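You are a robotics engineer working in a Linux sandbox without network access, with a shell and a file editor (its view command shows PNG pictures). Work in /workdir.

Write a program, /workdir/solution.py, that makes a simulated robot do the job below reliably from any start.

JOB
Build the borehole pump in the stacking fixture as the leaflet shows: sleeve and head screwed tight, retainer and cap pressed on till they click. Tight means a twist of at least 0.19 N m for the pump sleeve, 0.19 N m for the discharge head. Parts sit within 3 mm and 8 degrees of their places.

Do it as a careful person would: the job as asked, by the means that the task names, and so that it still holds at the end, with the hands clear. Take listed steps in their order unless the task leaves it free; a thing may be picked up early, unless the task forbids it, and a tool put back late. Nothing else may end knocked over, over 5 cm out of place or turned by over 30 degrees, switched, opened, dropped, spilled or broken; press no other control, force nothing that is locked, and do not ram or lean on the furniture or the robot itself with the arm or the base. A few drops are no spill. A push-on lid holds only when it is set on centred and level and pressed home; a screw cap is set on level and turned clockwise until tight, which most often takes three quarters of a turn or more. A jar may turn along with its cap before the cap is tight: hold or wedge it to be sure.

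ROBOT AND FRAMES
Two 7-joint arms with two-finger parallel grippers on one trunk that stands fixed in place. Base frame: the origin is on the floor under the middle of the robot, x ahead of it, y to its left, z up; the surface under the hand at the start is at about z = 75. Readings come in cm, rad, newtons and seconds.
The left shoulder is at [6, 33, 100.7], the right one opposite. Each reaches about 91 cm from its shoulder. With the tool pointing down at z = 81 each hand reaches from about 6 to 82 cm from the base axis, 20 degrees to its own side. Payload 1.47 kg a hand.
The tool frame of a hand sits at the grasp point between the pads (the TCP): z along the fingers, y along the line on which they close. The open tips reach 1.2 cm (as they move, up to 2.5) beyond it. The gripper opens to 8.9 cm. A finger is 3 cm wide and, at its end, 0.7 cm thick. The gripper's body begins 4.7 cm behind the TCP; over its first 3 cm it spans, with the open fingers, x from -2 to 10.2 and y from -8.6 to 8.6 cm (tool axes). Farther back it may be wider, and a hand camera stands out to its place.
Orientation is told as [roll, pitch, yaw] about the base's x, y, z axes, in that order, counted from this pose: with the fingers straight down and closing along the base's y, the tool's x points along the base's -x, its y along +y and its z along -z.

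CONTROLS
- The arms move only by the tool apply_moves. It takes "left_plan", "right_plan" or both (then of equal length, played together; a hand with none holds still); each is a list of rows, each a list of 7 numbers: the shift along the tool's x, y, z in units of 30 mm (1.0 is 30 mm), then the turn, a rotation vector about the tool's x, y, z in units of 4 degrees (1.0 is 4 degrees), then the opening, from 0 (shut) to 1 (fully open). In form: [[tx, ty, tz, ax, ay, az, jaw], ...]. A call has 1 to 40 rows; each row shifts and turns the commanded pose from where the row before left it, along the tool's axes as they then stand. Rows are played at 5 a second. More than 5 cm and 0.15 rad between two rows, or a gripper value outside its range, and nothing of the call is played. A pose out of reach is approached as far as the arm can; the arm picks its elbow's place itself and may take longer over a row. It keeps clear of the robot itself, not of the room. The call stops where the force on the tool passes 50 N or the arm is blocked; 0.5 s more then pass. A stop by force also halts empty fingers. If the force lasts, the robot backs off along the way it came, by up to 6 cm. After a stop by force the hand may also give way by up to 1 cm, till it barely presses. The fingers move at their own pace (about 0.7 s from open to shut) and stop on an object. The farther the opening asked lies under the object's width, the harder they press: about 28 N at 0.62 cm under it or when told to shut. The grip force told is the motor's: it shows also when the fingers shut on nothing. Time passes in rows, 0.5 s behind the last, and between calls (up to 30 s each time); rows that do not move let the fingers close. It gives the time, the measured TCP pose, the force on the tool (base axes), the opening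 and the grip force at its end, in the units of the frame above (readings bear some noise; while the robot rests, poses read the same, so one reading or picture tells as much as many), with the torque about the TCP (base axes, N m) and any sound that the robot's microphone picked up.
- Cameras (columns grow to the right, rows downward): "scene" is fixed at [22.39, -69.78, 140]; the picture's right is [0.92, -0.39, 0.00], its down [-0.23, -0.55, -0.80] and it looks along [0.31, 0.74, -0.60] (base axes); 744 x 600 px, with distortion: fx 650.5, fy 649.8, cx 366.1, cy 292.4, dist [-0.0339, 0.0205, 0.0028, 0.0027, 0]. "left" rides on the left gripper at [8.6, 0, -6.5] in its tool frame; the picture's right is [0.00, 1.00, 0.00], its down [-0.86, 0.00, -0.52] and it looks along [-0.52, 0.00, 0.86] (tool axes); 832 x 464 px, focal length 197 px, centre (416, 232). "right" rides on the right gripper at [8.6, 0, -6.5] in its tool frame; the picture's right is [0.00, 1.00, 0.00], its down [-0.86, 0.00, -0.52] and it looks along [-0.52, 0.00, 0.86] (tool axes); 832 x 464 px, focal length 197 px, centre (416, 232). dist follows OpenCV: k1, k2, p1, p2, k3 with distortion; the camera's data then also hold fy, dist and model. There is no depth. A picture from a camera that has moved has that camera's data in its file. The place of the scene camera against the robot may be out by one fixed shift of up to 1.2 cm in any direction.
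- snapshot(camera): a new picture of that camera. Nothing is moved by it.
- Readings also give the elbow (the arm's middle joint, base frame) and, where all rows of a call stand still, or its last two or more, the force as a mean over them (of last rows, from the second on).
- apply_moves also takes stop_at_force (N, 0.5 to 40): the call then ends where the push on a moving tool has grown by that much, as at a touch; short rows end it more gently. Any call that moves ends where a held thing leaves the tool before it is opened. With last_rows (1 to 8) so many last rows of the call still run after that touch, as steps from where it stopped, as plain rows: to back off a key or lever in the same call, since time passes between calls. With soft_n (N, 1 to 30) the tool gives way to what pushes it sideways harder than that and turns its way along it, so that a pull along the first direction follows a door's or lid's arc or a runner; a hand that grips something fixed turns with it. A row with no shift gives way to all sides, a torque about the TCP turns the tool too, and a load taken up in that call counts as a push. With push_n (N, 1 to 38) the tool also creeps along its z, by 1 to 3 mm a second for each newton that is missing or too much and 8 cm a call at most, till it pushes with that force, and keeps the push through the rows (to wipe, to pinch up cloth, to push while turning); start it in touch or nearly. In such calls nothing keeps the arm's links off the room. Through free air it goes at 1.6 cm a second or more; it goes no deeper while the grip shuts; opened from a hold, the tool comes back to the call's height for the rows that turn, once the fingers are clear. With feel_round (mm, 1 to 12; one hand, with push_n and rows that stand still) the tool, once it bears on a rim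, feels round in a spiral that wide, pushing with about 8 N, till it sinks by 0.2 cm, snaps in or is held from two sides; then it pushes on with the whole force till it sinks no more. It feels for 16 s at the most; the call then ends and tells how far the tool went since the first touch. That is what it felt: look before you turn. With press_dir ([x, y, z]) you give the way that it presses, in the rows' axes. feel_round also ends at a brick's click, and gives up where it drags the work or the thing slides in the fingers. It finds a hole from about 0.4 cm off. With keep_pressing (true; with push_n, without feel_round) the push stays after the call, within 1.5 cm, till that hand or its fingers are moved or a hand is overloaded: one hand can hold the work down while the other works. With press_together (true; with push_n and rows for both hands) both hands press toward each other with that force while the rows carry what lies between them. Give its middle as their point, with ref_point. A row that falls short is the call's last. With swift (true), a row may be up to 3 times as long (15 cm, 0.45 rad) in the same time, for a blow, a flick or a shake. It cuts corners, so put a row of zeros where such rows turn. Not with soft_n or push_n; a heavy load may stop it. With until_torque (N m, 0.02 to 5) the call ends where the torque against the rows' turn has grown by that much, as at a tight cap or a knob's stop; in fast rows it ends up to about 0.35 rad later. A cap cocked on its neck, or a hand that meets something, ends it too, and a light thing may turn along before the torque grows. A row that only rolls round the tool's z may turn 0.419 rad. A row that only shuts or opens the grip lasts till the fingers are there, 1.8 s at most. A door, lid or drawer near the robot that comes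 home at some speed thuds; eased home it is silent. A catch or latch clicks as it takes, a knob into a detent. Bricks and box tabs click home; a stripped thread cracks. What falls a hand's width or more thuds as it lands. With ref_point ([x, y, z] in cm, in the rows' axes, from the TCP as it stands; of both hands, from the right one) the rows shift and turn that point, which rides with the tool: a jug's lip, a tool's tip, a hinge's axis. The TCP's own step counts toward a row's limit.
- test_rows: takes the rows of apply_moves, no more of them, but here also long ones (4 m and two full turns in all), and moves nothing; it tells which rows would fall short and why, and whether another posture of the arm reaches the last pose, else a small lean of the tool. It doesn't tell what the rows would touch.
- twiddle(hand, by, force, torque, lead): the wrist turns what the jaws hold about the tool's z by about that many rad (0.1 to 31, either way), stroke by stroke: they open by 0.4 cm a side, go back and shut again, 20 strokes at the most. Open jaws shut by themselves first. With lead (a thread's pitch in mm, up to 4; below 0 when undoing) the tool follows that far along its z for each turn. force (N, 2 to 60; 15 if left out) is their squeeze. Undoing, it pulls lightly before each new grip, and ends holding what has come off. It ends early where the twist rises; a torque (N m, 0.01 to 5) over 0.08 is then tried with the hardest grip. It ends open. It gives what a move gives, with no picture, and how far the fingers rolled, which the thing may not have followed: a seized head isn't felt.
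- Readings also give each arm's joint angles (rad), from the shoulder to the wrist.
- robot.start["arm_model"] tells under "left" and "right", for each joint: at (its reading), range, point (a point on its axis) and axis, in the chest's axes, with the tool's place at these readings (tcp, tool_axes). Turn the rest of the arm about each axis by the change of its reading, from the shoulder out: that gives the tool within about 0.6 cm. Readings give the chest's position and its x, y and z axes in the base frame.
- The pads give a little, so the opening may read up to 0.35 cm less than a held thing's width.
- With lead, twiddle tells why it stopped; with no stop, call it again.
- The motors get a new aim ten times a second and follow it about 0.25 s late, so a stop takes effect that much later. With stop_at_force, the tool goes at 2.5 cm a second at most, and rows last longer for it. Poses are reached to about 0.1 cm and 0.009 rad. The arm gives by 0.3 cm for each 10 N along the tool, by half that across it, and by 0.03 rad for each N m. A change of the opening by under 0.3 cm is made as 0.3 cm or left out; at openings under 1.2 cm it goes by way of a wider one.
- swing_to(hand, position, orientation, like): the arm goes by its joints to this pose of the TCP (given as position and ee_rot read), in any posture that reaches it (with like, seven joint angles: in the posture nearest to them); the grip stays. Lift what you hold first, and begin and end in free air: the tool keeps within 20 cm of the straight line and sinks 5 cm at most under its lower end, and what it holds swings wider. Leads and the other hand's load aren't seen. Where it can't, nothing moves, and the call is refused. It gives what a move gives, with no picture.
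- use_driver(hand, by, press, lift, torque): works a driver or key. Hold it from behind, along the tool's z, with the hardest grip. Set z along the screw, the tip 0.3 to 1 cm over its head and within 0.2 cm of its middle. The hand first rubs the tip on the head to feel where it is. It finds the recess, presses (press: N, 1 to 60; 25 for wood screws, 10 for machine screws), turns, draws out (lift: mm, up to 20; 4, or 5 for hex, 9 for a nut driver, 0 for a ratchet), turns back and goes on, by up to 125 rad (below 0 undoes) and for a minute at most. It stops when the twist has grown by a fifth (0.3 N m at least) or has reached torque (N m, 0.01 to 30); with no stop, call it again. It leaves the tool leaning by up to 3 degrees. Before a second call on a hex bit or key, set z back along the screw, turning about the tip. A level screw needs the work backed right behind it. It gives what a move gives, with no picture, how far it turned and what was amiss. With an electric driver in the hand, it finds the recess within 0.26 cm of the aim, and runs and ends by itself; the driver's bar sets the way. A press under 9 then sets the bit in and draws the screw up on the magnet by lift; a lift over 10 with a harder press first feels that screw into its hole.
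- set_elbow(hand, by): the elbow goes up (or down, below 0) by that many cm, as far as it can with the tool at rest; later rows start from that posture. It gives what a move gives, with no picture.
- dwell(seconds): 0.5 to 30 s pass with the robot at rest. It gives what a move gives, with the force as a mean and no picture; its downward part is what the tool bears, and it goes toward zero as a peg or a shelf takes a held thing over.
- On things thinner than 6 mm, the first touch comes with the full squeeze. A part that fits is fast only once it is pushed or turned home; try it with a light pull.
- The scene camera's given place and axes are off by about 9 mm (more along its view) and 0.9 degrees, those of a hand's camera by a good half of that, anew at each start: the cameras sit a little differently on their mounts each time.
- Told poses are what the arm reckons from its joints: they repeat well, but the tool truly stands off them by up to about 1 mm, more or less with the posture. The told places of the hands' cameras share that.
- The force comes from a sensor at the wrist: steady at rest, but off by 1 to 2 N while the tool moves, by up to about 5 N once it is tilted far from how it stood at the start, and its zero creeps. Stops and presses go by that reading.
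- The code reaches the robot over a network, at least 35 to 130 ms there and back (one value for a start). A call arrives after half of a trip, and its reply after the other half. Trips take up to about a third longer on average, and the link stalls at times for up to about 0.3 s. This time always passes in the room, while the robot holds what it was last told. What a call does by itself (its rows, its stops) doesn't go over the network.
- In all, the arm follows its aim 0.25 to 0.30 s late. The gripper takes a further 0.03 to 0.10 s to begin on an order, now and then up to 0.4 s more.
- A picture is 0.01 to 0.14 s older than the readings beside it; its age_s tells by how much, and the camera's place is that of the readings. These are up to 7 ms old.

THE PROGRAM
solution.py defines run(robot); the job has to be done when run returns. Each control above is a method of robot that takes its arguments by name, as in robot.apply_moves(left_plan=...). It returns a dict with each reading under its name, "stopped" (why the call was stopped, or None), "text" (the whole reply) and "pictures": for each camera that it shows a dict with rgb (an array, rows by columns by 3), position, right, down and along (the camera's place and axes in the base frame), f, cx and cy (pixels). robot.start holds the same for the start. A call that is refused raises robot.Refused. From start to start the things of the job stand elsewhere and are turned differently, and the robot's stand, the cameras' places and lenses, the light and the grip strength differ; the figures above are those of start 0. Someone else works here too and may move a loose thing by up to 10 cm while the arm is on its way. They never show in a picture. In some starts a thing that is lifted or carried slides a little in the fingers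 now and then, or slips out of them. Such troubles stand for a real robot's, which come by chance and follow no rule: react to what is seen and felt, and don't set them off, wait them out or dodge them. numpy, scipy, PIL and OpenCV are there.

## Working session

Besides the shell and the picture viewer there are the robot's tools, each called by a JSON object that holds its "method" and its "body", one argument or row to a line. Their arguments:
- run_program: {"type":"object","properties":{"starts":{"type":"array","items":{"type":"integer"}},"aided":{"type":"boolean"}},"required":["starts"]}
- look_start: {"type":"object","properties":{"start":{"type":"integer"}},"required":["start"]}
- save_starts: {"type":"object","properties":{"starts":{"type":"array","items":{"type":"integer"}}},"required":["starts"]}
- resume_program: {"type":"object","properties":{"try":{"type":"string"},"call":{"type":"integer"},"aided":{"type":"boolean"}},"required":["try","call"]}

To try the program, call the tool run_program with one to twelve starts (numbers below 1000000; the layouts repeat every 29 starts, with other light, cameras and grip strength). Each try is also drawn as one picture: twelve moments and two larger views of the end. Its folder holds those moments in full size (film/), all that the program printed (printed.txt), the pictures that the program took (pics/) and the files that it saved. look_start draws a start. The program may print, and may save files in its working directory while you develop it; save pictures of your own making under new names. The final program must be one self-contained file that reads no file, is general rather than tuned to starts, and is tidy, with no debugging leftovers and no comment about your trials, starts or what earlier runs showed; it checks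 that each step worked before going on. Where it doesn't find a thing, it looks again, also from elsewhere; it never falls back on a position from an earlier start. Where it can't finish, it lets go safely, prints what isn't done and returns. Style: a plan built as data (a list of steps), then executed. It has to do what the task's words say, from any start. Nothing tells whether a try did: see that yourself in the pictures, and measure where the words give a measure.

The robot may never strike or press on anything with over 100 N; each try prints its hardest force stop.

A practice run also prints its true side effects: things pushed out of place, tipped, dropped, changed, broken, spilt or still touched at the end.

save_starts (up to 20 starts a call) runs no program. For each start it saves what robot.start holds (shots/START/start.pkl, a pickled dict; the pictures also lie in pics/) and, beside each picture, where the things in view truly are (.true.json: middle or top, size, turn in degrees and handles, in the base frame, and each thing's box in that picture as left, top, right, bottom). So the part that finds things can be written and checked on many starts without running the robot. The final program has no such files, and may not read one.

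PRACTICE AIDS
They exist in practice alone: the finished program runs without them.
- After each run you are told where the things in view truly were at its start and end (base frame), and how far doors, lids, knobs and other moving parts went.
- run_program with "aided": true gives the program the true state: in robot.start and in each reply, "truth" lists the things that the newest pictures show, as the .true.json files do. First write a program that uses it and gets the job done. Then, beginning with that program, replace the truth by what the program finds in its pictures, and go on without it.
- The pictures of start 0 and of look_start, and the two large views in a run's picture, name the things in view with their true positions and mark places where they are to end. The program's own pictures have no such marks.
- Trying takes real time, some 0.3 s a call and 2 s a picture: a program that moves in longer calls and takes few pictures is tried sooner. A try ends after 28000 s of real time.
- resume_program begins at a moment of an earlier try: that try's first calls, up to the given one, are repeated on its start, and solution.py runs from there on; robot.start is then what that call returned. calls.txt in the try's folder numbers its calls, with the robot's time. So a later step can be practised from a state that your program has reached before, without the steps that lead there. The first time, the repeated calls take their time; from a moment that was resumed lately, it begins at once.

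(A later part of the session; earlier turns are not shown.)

```bash
cd /workdir; cat src/a_head.py src/b_view.py src/e_parts.py src/f_motion.py src/g_bench.py
```

```text
"""Builds the borehole pump in the stacking fixture, in the order of the leaflet.

Lengths are in cm and angles in rad, unless a name or comment says otherwise.
"""
from dataclasses import dataclass, field
from functools import cached_property

import cv2
import numpy as np
from scipy import ndimage, optimize
from scipy.spatial.transform import Rotation

BENCH_Z = 75.0
UP = np.array([0.0, 0.0, 1.0])
TOOL_DOWN = np.diag([-1.0, 1.0, -1.0])
FULL_GAP = 8.9
LEAFLET_WIDTH, LEAFLET_SLANT, LEAFLET_LEAN = 42.0, 29.7, np.radians(30)
SLEEVE_RADIUS, SLEEVE_LENGTH = 2.7, 13.4


def turn(rotvec):
    return cv2.Rodrigues(np.asarray(rotvec, float))[0]


def rotvec_of(matrix):
    return Rotation.from_matrix(matrix).as_rotvec()


def heading(angle):
    angle = np.asarray(angle, float)
    return np.stack([np.cos(angle), np.sin(angle), np.zeros_like(angle)], -1)


def wrap(angle, period=2 * np.pi):
    return (angle + period / 2) % period - period / 2


def ramp(value, zero, one):
    return np.clip((value - zero) / (one - zero), 0.0, 1.0)


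def tip_reach(gap):
    """How far the fingertips reach beyond the TCP at this opening."""
    return float(np.interp(gap, [0, 2.0, 3.5, 5.3, 7.0, FULL_GAP], [2.48, 2.5, 2.42, 2.18, 1.82, 1.2]))


def box_corners(xs, ys, zs):
    return np.array([[x, y, z] for x in xs for y in ys for z in zs], float)


# ---------------------------------------------------------------- pictures

class View:
    """One picture of a hand camera, with the tool pose it was taken from."""

    def __init__(self, picture, tool_pos, tool_rot, gap, mount):
        self.rgb = picture["rgb"].astype(np.float32)
        self.told_pos = np.array(picture["position"], float)
        self.told_axes = np.array([picture[k] for k in ("right", "down", "along")], float)
        self.f, self.centre = picture["f"], np.array([picture["cx"], picture["cy"]])
        self.tool_pos, self.tool_rot, self.gap = tool_pos, tool_rot, gap
        self.mount = mount
        self.screens = []    # convex bodies that stood in the way when it was taken
        self._masks = {}

    def camera(self, mount=None):
        """Place and axes of the camera, with the error of its mount (shift, rotation vector) taken out."""
        mount = self.mount if mount is None else mount
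        return self.told_pos + mount[:3] @ self.told_axes, turn(mount[3:6]) @ self.told_axes

    def project(self, points, mount=None):
        pos, axes = self.camera(mount)
        local = (np.asarray(points, float) - pos) @ axes.T
        return self.centre - 0.5 + self.f * local[..., :2] / np.maximum(local[..., 2:], 0.5)

    def sample(self, image, pixels, outside=0.0):
        pixels = np.asarray(pixels, np.float32)
        if not pixels.size:
            return np.zeros(pixels.shape[:-1] + image.shape[2:], np.float32)
        flat = pixels.reshape(-1, pixels.shape[-2], 2) if pixels.ndim > 2 else pixels[None]
        out = cv2.remap(image, flat, None, cv2.INTER_LINEAR, borderValue=outside)
        return out.reshape(pixels.shape[:-1] + image.shape[2:])

    def paint(self, mask, points, value=0, grow=0):
        """Fills the outline of a convex body in a mask."""
        pos, axes = self.camera()
        if ((points - pos) @ axes[2]).max() < 1:
            return
        hull = cv2.convexHull(np.clip(self.project(points), -4000, 4000).round().astype(np.int32))
        cv2.fillConvexPoly(mask, hull, value)
        if grow:
            cv2.polylines(mask, [hull], True, value, 2 * grow + 1)

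    def free_mask(self, grow):
        """1 where the picture is not covered by the hand itself."""
        key = (grow, self.mount.tobytes())
        if key in self._masks:
            return self._masks[key]
        mask = self._masks[key] = np.ones(self.rgb.shape[:2], np.float32)
        mask[:3], mask[-3:], mask[:, :3], mask[:, -3:] = 0, 0, 0, 0
        half, tip = self.gap / 2, tip_reach(self.gap)
        bodies = [box_corners((-2.3, 2.3), (-5.2, 5.2), (-8, -4.5))]
        for side in (-1, 1):
            pad = box_corners((-1.5, 1.5), (side * half, side * (half + 0.7)), (tip - 3.9, tip))
            back = box_corners((-1.0, 1.0), (side * (half + 1.4),), (tip - 3.9, tip - 0.9))
            link = box_corners((-1.4, 1.4), (side * half, side * (half + 1.8)), (tip - 4.8, tip - 3.8))
            root = box_corners((-1.4, 1.4), (side * 1.4, side * (half + 4.8)), (-6.5, -4.8))
            bodies += [np.vstack([pad, back]), np.vstack([link, root])]
        for body in bodies:
            self.paint(mask, self.tool_pos + body @ self.tool_rot.T, 0, grow)
        return mask

    def worth(self, points):
        """How well this view shows these points: more when they are near and nothing hides them."""
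        return self.sample(self.free_mask(4), self.project(points)).mean() ** 3 \
            / np.linalg.norm(points.mean(0) - self.camera()[0])

    @cached_property
    def slopes(self):
        smooth = cv2.GaussianBlur(self.rgb, (0, 0), 0.6)
        return [cv2.Scharr(smooth, cv2.CV_32F, dx, 1 - dx, scale=1 / 32) for dx in (1, 0)]

    @cached_property
    def colours(self):
        """How much each pixel belongs to each colour class, from 0 to 1."""
        red, green, blue = cv2.split(cv2.GaussianBlur(self.rgb, (0, 0), 0.6))
        on_bench = (blue > 1.8 * red + 15) & (blue > green)
        unit = np.median(blue[on_bench]) if on_bench.sum() > 2000 else 115.0
        value = np.maximum(np.maximum(red, green), blue) / unit
        cool = (blue - red) / (blue + red + 20)
        leafy = (green - red) / (green + red + 20)
        bluish = (blue - green) / (blue + green + 20)
        neutral = ramp(cool, 0.32, 0.2) * ramp(cool, -0.26, -0.17) * ramp(leafy, 0.3, 0.2)
        classes = {
            "bench": ramp(cool, 0.2, 0.34) * ramp(bluish, -0.1, 0.0),
            "red": ramp(leafy, -0.22, -0.34),
            "green": ramp(leafy, 0.12, 0.26) * ramp(bluish, -0.04, -0.14),
            "yellow": ramp(bluish, -0.17, -0.28) * ramp(leafy, 0.16, 0.06) * ramp(leafy, -0.32, -0.22),
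            "wood": ramp(cool, -0.06, -0.15) * ramp(bluish, -0.33, -0.24) * ramp(leafy, -0.3, -0.2)
            * ramp(leafy, -0.01, -0.06) * ramp(value, 1.8, 1.5),
            "black": ramp(value, 0.58, 0.42) * ramp(cool, 0.36, 0.22) * ramp(cool, -0.3, -0.18),
            "grey": ramp(cool, 0.36, 0.24) * ramp(cool, -0.16, -0.08) * ramp(value, 0.3, 0.45)
            * ramp(value, 1.45, 1.1),
            "steel": neutral * ramp(value, 0.35, 0.6),
            "white": neutral * ramp(value, 0.7, 1.1),
        }
        return {name: share.astype(np.float32) for name, share in classes.items()}



# ---------------------------------------------------------------- the parts

@dataclass(frozen=True)
class Kind:
    """A kind of part: how it is held, and its outline as convex pieces of (radius, height) from the foot up."""
    width: float    # between the pads
    low: float      # height over its foot at which the fingertips end
    pieces: tuple

    @cached_property
    def height(self):
        return max(z for piece in self.pieces for _, z in piece)

    @cached_property
    def radius(self):
        return max(r for piece in self.pieces for r, _ in piece)

    @cached_property
    def surface(self):
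        points = []
        for piece in self.pieces:
            outline = [(0, piece[0][1]), *piece, (0, piece[-1][1])]
            for (r0, z0), (r1, z1) in zip(outline, outline[1:]):
                for share in np.linspace(0, 1, int(np.hypot(r1 - r0, z1 - z0) / 0.9) + 2)[1:]:
                    radius = r0 + share * (r1 - r0)
                    points.append(ring(radius, z0 + share * (z1 - z0), int(radius * 7) + 4))
        return np.vstack(points)


KINDS = {
    "housing": Kind(5.55, 2.0, ([(2.3, 0), (2.8, 1.2), (2.8, 4.5), (2.4, 5.6)],)),
    "shaft": Kind(1.05, 9.6, ([(0.9, 0), (0.9, 2.5)], [(0.6, 2.5), (0.6, 12.2), (0.4, 13.8)])),
    "impeller": Kind(1.56, 1.2, ([(2.0, 0), (2.0, 1.0)], [(0.8, 1.0), (0.8, 2.4)])),
    "diffuser": Kind(4.8, 0.45, ([(2.4, 0), (2.4, 2.4)],)),
    "bearing": Kind(4.71, 0.25, ([(2.4, 0), (2.4, 1.2), (0.9, 1.6)],)),
    "sleeve": Kind(5.35, 8.5, ([(SLEEVE_RADIUS, 0), (SLEEVE_RADIUS, SLEEVE_LENGTH)],)),
    "head": Kind(3.96, 3.05, ([(2.45, 0), (2.8, 1.55), (2.8, 2.8)], [(2.0, 2.8), (2.0, 5.0)])),
    "poppet": Kind(1.2, 2.7, ([(1.1, 0), (1.4, 0.55), (1.4, 0.95)], [(0.6, 0.95), (0.6, 3.7)])),
    "retainer": Kind(3.55, 0.85, ([(1.4, 0), (1.8, 0.6), (1.8, 1.8)],)),
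    "cap": Kind(4.23, 0.3, ([(2.15, 0), (2.15, 1.3)],)),
    "fixture": Kind(0, 0, ([(3.8, 1.0), (3.8, 2.2)],)),
    "block": Kind(0, 0, ([(4.2, 0), (4.2, 0.6)], [(1.9, 0.6), (1.9, 2.4)])),
}
SHAFT_IN_BLOCK = 0.6


@dataclass(eq=False)
class Part:
    """A part at a pose: the middle of its foot and its axes."""
    kind: str
    pos: np.ndarray
    rot: np.ndarray = field(default_factory=lambda: np.eye(3))

    @classmethod
    def lying(cls, kind, spot, yaw):
        """A part on its side, with its middle over a spot of the bench."""
        size = KINDS[kind]
        return cls(kind, spot + size.radius * UP - size.height / 2 * heading(yaw),
                   turn(yaw * UP) @ turn([0, np.pi / 2, 0]))

    @property
    def shape(self):
        return SHAPES[self.kind]

    @property
    def upright(self):
        return self.rot[2, 2] > 0.9

    @property
    def middle(self):
        return self.world(KINDS[self.kind].height / 2 * UP)

    def local(self, points):
        return (points - self.pos) @ self.rot

    def world(self, points):
        return self.pos + np.asarray(points, float) @ self.rot.T

    def moved(self, change):
        return Part(self.kind, self.pos + change[:3], turn(change[3:6]) @ self.rot)

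    def reversed(self):
        return Part(self.kind, self.world(KINDS[self.kind].height * UP), self.rot @ turn([0, np.pi, 0]))

    def surface(self):
        return self.world(KINDS[self.kind].surface)

    def hulls(self):
        return [self.world(np.vstack([ring(r, z) for r, z in piece])) for piece in KINDS[self.kind].pieces]

    def boxes(self):
        size = KINDS[self.kind]
        heights = np.linspace(0, size.height, int(size.height / 2) + 2)
        slices = [self.world(np.vstack([ring(size.radius, a), ring(size.radius, b)]))
                  for a, b in zip(heights, heights[1:])]
        return np.array([(points.min(0), points.max(0)) for points in slices])

    def grasp(self, spin, lean):
        """The tool's pose that holds this part, leant against the part's axis and spun about it."""
        size, rot = KINDS[self.kind], attitude(spin, lean)
        if self.upright:
            along, depth = -np.sign(rot[2, 0]) * min(0.5, abs(lean)), 0.0
        else:
            along, depth = 0.0, min(1.8, size.radius - 0.9)
        height = size.low + (1.5 - abs(along)) * abs(np.sin(lean)) + depth * np.cos(lean)
        return self.world(height * UP - rot @ [along, 0, tip_reach(size.width) - depth]), self.rot @ rot

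# ---------------------------------------------------------------- arms and clearance

class Trouble(Exception):
    """A step cannot be finished."""


class Setback(Exception):
    """Something did not go as planned; the step can be tried again."""


def attitude(yaw, lean=0.0):
    """Tool axes: pointing down, leant toward the camera's side by lean, then turned about the vertical."""
    return turn(yaw * UP) @ turn([0, -lean, 0]) @ TOOL_DOWN


def yaw_of(rot):
    return float(np.arctan2(-rot[0, 1], rot[1, 1]))


class Chain:
    """The kinematics of one arm."""

    def __init__(self, start, name):
        model = start["arm_model"][name]
        axes, origin = np.array(start["chest axes"]), np.array(start["chest position"])
        self.zero, self.range = np.array(model["at"]), np.array(model["range"])
        self.points, self.axes = np.array(model["point"]) @ axes + origin, np.array(model["axis"]) @ axes
        self.axes /= np.linalg.norm(self.axes, axis=1, keepdims=True)
        self.tcp = np.array(model["tcp"]) @ axes + origin
        self.rot = Rotation.from_matrix((np.array(model["tool_axes"]) @ axes).T).as_matrix()
        self.side = 1 if name == "left" else -1

    def forward(self, joints):
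        rot, shift, points, axes = np.eye(3), np.zeros(3), [], []
        for point, axis, angle in zip(self.points, self.axes, joints - self.zero):
            points.append(rot @ point + shift)
            axes.append(rot @ axis)
            step = turn(axis * angle)
            shift, rot = shift + rot @ (point - step @ point), rot @ step
        return rot @ self.tcp + shift, rot @ self.rot, np.array(points), np.array(axes)

    def bearing(self, pos):
        return float(np.arctan2(*(pos - self.points[0])[1::-1]))

    def twist(self, pos, rot):
        """The tool's yaw against the arm's bearing, from 0 to 2 pi; the wrist cannot pass through 0."""
        return (yaw_of(rot) - self.bearing(pos)) % (2 * np.pi)

    def solve(self, pos, rot, ease=0.2):
        """Joint angles for a pose, with the elbow up, or None where the pose is not well within reach."""
        joints = np.array([-self.side * self.bearing(pos), 0.1, 0, 1.8, 0, 1.2,
                           self.side * (self.twist(pos, rot) - np.pi)])
        for _ in range(40):
            at, at_rot, points, axes = self.forward(joints)
            error = np.r_[(pos - at) / 30, cv2.Rodrigues(rot @ at_rot.T)[0].ravel()]
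            if np.abs(error).max() < 2e-3:
                margins = np.minimum(joints - self.range[:, 0], self.range[:, 1] - joints)
                return joints if margins.min() > ease and joints[3] > 2.5 * ease else None
            jacobian = np.vstack([np.cross(axes, at - points).T / 30, axes.T]) * [1, 1, 0.5, 1, 1, 1, 1]
            step = jacobian.T @ np.linalg.solve(jacobian @ jacobian.T + 2e-3 * np.eye(6), error)
            joints = joints + step * [1, 1, 0.5, 1, 1, 1, 1] * min(1, 0.4 / np.abs(step).max())
        return None


HAND_BODY = np.array([((-2.4, -5.2, -7.5), (2.4, 5.2, -4.65)), ((-3.1, -5.2, -11), (3.1, 5.2, -7.5)),
                      ((-3.8, -5.2, -15), (3.8, 5.2, -11)), ((-5.8, -2.6, -11.7), (-3, 2.6, -7.5)),
                      ((7.2, -1.5, -8.8), (10.2, 1.5, -4.9)), ((3, -0.8, -12.6), (8, 0.8, -7.5)),
                      ((-4.5, -4.5, -21), (4.5, 4.5, -15)), ((-7, -7, -31), (7, 7, -21))])


def hand_boxes(gap):
    """The fingers, gripper, camera and wrist as boxes (low corner, high corner) in the tool's frame."""
    half, tip = gap / 2, tip_reach(gap)
    boxes = list(HAND_BODY)
    for low, high in (((-1.5, half, tip - 3.9), (1.5, half + 0.75, tip)),
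                      ((-1.0, half, tip - 3.9), (1.0, half + 1.4, tip - 0.9)),
                      ((-1.4, max(half - 1.2, 0.9), tip - 5.7), (1.4, half + 2.6, tip - 3.9)),
                      ((-1.0, 0.9, -8.5), (1.0, min(half + 5.0, 8.6), tip - 5.7))):
        boxes += [(low, high), ((low[0], -high[1], low[2]), (high[0], -low[1], high[2]))]
    return np.array(boxes)


def box_distances(points, boxes):
    """Signed distance from each point to the nearest box."""
    beyond = np.maximum(boxes[:, None, 0] - points, points - boxes[:, None, 1])
    return (np.linalg.norm(np.maximum(beyond, 0), axis=-1) + np.minimum(beyond.max(-1), 0)).min(0)


def clearance(pos, rot, boxes, obstacles):
    """The least distance between boxes that ride with the tool and the obstacle points."""
    local = (obstacles - pos) @ rot
    near = local[np.all((local > boxes[:, 0].min(0) - 4) & (local < boxes[:, 1].max(0) + 4), axis=1)]
    return min(4.0, float(box_distances(near, boxes).min())) if len(near) else 4.0


def lowest(pos, rot, boxes):
    return float(pos[2] + np.minimum(boxes[:, 0] * rot[2], boxes[:, 1] * rot[2]).sum(1).min())


class Hand:
    """One arm with its gripper and camera. pos and rot are the commanded pose, at and at_rot the measured one."""

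    def __init__(self, robot, name):
        self.robot, self.name, self.chain = robot, name, Chain(robot.start, name)
        self.mount = np.zeros(6)
        self.load = None    # the part in the fingers, with its pose in the tool's frame
        self.lost = None    # a part that has slipped out, where it was last
        self.note(robot.start)
        self.pos, self.rot, self.opening = self.at, self.at_rot, FULL_GAP

    def note(self, reply):
        self.reply = reply
        self.at = np.array(reply[self.name + "_position"], float)
        self.at_rot = Rotation.from_euler("xyz", reply[self.name + "_ee_rot"]).as_matrix() @ TOOL_DOWN
        self.gap, self.joints = reply[self.name + "_finger_gap"], np.array(reply[self.name + "_joint angles"])
        self.force = np.array(reply.get(self.name + "_mean force") or reply[self.name + "_force"], float)
        return reply

    def rest_here(self):
        self.pos, self.rot = self.at, self.at_rot

    def view_of(self, reply):
        return View(reply["pictures"][self.name], self.at, self.at_rot, self.gap, self.mount)

    def held(self):
        """The part in the fingers, where it now is."""
        return Part(self.load.kind, self.at + self.at_rot @ self.load.pos, self.at_rot @ self.load.rot)

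    def hold(self, part):
        self.load = Part(part.kind, (part.pos - self.at) @ self.at_rot, self.at_rot.T @ part.rot)

    def boxes(self):
        boxes = hand_boxes(max(self.gap, self.opening))
        return boxes if self.load is None else np.vstack([boxes, self.load.boxes()])

    def play(self, poses, **options):
        """Plays one row for each pose. Returns why the robot stopped, or None."""
        for first in range(0, len(poses), 40):
            stations = [(self.pos, self.rot)] + poses[first:first + 40]
            rows = [[*((p1 - p0) @ r0 / 3.0), *(np.degrees(rotvec_of(r0.T @ r1)) / 4), self.opening / FULL_GAP]
                    for (p0, r0), (p1, r1) in zip(stations, stations[1:])]
            reply = self.note(self.robot.apply_moves(**{self.name + "_plan": np.array(rows).tolist()}, **options))
            self.pos, self.rot = stations[-1]
            stopped = reply["stopped"] or ("it fell short" if np.linalg.norm(self.at - self.pos) > 1.0 else None)
            if stopped and "on the row's line" in reply["text"]:
                self.pos, self.rot = self.nearest(stations)
            elif stopped:
                self.rest_here()
            if np.linalg.norm(self.at - self.pos) > 0.4 or np.linalg.norm(rotvec_of(self.at_rot.T @ self.rot)) > 0.025:
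                self.rest_here()
            if self.load is not None and self.opening == 0 and (
                    "left the tool" in (stopped or "") or abs(self.gap - KINDS[self.load.kind].width) > 0.6):
                self.lost, self.load = self.held(), None
                raise Setback("the %s slipped out of the fingers" % self.lost.kind)
            if stopped:
                return stopped
        return None

    def nearest(self, stations):
        """The pose on a way that is nearest to where the tool stands."""
        poses = []
        for (p0, _), (p1, r1) in zip(stations, stations[1:]):
            share = np.clip((self.at - p0) @ (p1 - p0) / max((p1 - p0) @ (p1 - p0), 1e-9), 0, 1)
            poses.append((p0 + share * (p1 - p0), r1))
        return min(poses, key=lambda pose: np.linalg.norm(pose[0] - self.at))

    def line(self, start, end, step=4.0):
        """Poses along a straight way, turning the way round that the wrist allows."""
        (p0, r0), (p1, r1) = start, end
        yaw0, yaw1 = yaw_of(r0), yaw_of(r1)
        swing = self.chain.twist(p1, r1) - self.chain.twist(p0, r0) + self.chain.bearing(p1) - self.chain.bearing(p0)
        if abs(swing) > 6.0 and np.linalg.norm(p1 - p0) < 6:
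            swing = wrap(swing)
        rest = turn(-yaw0 * UP) @ r0
        tilt = rotvec_of(turn(-yaw1 * UP) @ r1 @ rest.T)
        count = int(max(np.linalg.norm(p1 - p0) / step, np.hypot(swing, np.linalg.norm(tilt)) / 0.14)) + 1
        return [(p0 + s * (p1 - p0), turn((yaw0 + s * swing) * UP) @ turn(s * tilt) @ rest)
                for s in np.linspace(0, 1, count + 1)[1:]]

    def path(self, goals, step=4.0):
        stations = [(self.pos, self.rot)] + list(goals)
        return [pose for a, b in zip(stations, stations[1:]) for pose in self.line(a, b, step)]

    def move(self, pos, rot=None, step=4.0, rest=0, **options):
        goal = (np.asarray(pos, float), self.rot if rot is None else rot)
        return self.play(self.path([goal], step) + [goal] * rest, **options)

    def grip(self, opening):
        self.opening = float(np.clip(opening, 0, FULL_GAP))
        return self.play([(self.pos, self.rot)] * 2)

    def unwind(self):
        """Rolls the wrist away from the end of its range."""
        way = -self.chain.side * np.sign(self.joints[6])
        self.play([(self.pos, turn(way * angle * UP) @ self.rot) for angle in (0.3, 0.6, 0.9)])

    def raise_elbow(self):
        """Brings the arm back to its plain posture, if it has strayed from it."""
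        joints = self.chain.solve(self.pos, self.rot)
        if joints is None or abs(self.joints[2] - joints[2]) < 0.5:
            return
        try:
            self.note(self.robot.swing_to(hand=self.name, position=self.pos.tolist(), like=joints.tolist(),
                                          orientation=Rotation.from_matrix(self.rot @ TOOL_DOWN).as_euler("xyz").tolist()))
        except self.robot.Refused:
            return
        self.rest_here()

    def reaches(self, pos, rot, obstacles):
        """Whether the arm reaches a pose with its wrist at ease and its forearm clear."""
        joints = self.chain.solve(pos, rot) if abs(self.chain.twist(pos, rot) - np.pi) < 2.5 else None
        if joints is None or joints[5] < 0.3 or joints[3] > 2.85:
            return False
        elbow, wrist = self.chain.forward(joints)[2][[3, 5]]
        shares = np.clip((obstacles - elbow) @ (wrist - elbow) / np.sum((wrist - elbow) ** 2), 0, 1)
        return np.linalg.norm(obstacles - elbow - np.outer(shares, wrist - elbow), axis=1).min() > 8.0

    def ceiling(self, pos, rot):
        """How high the tool can rise straight up from a pose."""
        height = pos[2]
        while height < BENCH_Z + 38 and self.chain.solve(np.r_[pos[:2], height + 4], rot) is not None:
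            height += 2.5
        return height

    def route(self, pos, rot, obstacles, hubs):
        """Stations of a free way to a pose: up, across and down, if need be by way of a hub."""
        boxes, ends = self.boxes(), [(self.pos, self.rot), (pos, rot)]
        tops = [self.ceiling(*end) for end in ends]
        detours = [[]] + [[(hub, r) for r in rots] for rots in ([rot], [self.rot], [self.rot, rot]) for hub in hubs]
        best, best_margin = None, -np.inf
        for vias in detours:
            for height in np.arange(min(self.pos[2], pos[2]), BENCH_Z + 39, 2.5):
                first, last = [(np.r_[p[:2], np.clip(height, p[2], top)], r) for (p, r), top in zip(ends, tops)]
                stations = [first] + [(np.r_[p[:2], height], r) for p, r in vias] + [last]
                way = [first] + [pose for a, b in zip(stations, stations[1:]) for pose in self.line(a, b, 2.0)]
                margin = 4.0
                for p, r in way:
                    if margin > best_margin:
                        margin = min(margin, clearance(p, r, boxes, obstacles), lowest(p, r, boxes) - BENCH_Z - 4)
                if margin > best_margin and all(self.chain.solve(*pose, 0.1) is not None for pose in way[2:-1:3]):
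                    best, best_margin = stations + ends[1:], margin
                if best_margin > 1.5:
                    return best
        if best_margin < 0.3:
            raise Trouble("there is no free way for the %s hand" % self.name)
        return best


# ---------------------------------------------------------------- what is known of the bench

class Bench:
    """The leaflet, the fixture with what is built in it, and the loose parts."""

    def __init__(self, leaflet, fixture):
        self.leaflet, self.fixture = leaflet, fixture
        self.loose, self.built, self.block = [], [], None
        sheet = box_corners(np.linspace(-LEAFLET_WIDTH / 2, LEAFLET_WIDTH / 2, 36), np.linspace(0, LEAFLET_SLANT, 26), [0])
        back = heading(leaflet.yaw)
        face = leaflet.points(sheet[:, 0], sheet[:, 1])
        prop = face + np.outer(19 * (1 - sheet[:, 1] / LEAFLET_SLANT), back)
        plate = fixture.world(box_corners(np.linspace(-5.5, 5.5, 12), np.linspace(-6.5, 6.5, 14), [1.3]))
        shelf = fixture.pos + box_corners(np.linspace(27, 45, 7), np.linspace(-70, 70, 48), [58])
        self.fixed = np.vstack([face, prop[::2], plate, fixture.surface(), shelf])

    def parts(self, kind):
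        return [part for part in self.loose if part.kind == kind]

    def others(self, part=None):
        """The things that stand on the bench besides this part."""
        things = self.loose + [self.block] * (self.block is not None)
        return [other for other in things if part is None or np.linalg.norm(other.middle - part.middle) > 0.01]

    def surroundings(self, without=None):
        return np.vstack([self.fixed] + [part.surface() for part in self.others(without)])

    def stack(self):
        return np.vstack([self.fixture.surface()] + [part.surface() for part in self.built])

    def obstacles(self, without=None):
        return np.vstack([self.surroundings(without), self.stack()])

    def top(self):
        return float(self.stack()[:, 2].max())

    def last(self, kind):
        return [part for part in [self.fixture] + self.built if part.kind == kind][-1]

    def blockers(self, part=None):
        return [other for other in self.built + self.others(part) if other is not part]

    def add(self, part):
        self.loose.append(part)
        if part.kind == "shaft" and part.upright:
            self.block = Part("block", part.pos - SHAFT_IN_BLOCK * UP)

    def sight(self, part, views, spread=0.6, reach=6):
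        """Fits a part that rests on the bench to the views. Returns it with the share of edges borne out."""
        if part.kind == "shaft" and part.upright:
            spreads = (spread, spread, 0, 0.01, 0.01, 0)
        else:
            spreads = (spread, spread, 0, 0, 0, 0 if part.upright else 0.1)
        near = [other for other in self.built + [self.block] if other is not None]
        return fit(part, views, spreads, reach, near)

    def candidates(self, finder, kind, count):
        """Places where the views may show a part of this kind, as (merit, part)."""
        found = []
        for spot, score, yaw in finder.find(kind, count):
            if score > 0.25:
                part = Part(kind, spot + SHAFT_IN_BLOCK * (kind == "shaft") * UP) if yaw is None \
                    else Part.lying(kind, spot, yaw)
                views = sorted(finder.views, key=lambda view: -view.worth(part.surface()))[:2]
                part, support = self.sight(part, views, reach=3)
                found.append((score + support, part))
        return found

    def search(self, views, kinds, around=None, least=1.27):
        """Looks for parts of these kinds in the views, and notes those that it finds."""
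        low, high = self.fixture.pos - [25, 58, 0], self.fixture.pos + [32, 58, 0]
        if around is not None:
            low, high = np.maximum(low, around - 16), np.minimum(high, around + 16)
        if not views or (high - low)[:2].min() < 4:
            return
        finder, wanted = Finder(views, low, high, [self.leaflet.corners()]), list(kinds)
        plate = self.fixture.world(box_corners((-5.5, 5.5), (-6.5, 6.5), (0, 1)))
        for _ in range(2):
            finder.explain(plate, *[hull for part in [self.fixture] + self.built + self.others() for hull in part.hulls()])
            found = [one for kind in set(wanted) for one in self.candidates(finder, kind, wanted.count(kind) + 2)]
            for merit, part in sorted(found, key=lambda one: -one[0]):
                if merit > least and part.kind in wanted and self.vacant(part):
                    wanted.remove(part.kind)
                    self.add(part)
            if len(wanted) == len(kinds):
                break

    def vacant(self, part):
        """Whether no known thing is in this part's place."""
        taken = np.vstack([self.fixed[self.fixed[:, 2] < BENCH_Z + 3]] + [p.surface() for p in self.others()])
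        return np.linalg.norm(taken[:, :2] - part.middle[:2], axis=1).min() > 0.6 * KINDS[part.kind].radius + 0.2

    def refresh(self, view):
        """Notes which loose parts have left their places, and looks for them nearby."""
        for part in list(self.loose):
            body = self.block if part.kind == "shaft" and part.upright else part
            pixels = view.project(body.middle + 0.8 * (body.surface() - body.middle))
            seen = view.sample(view.free_mask(4), pixels) > 0.99
            if seen.mean() > 0.6 and np.linalg.norm(part.pos - view.camera()[0]) < 45 \
                    and view.sample(view.colours["bench"], pixels)[seen].mean() > 0.7:
                self.loose.remove(part)
                if body is self.block:
                    self.block = None
                self.search([view], [part.kind], part.pos)
```

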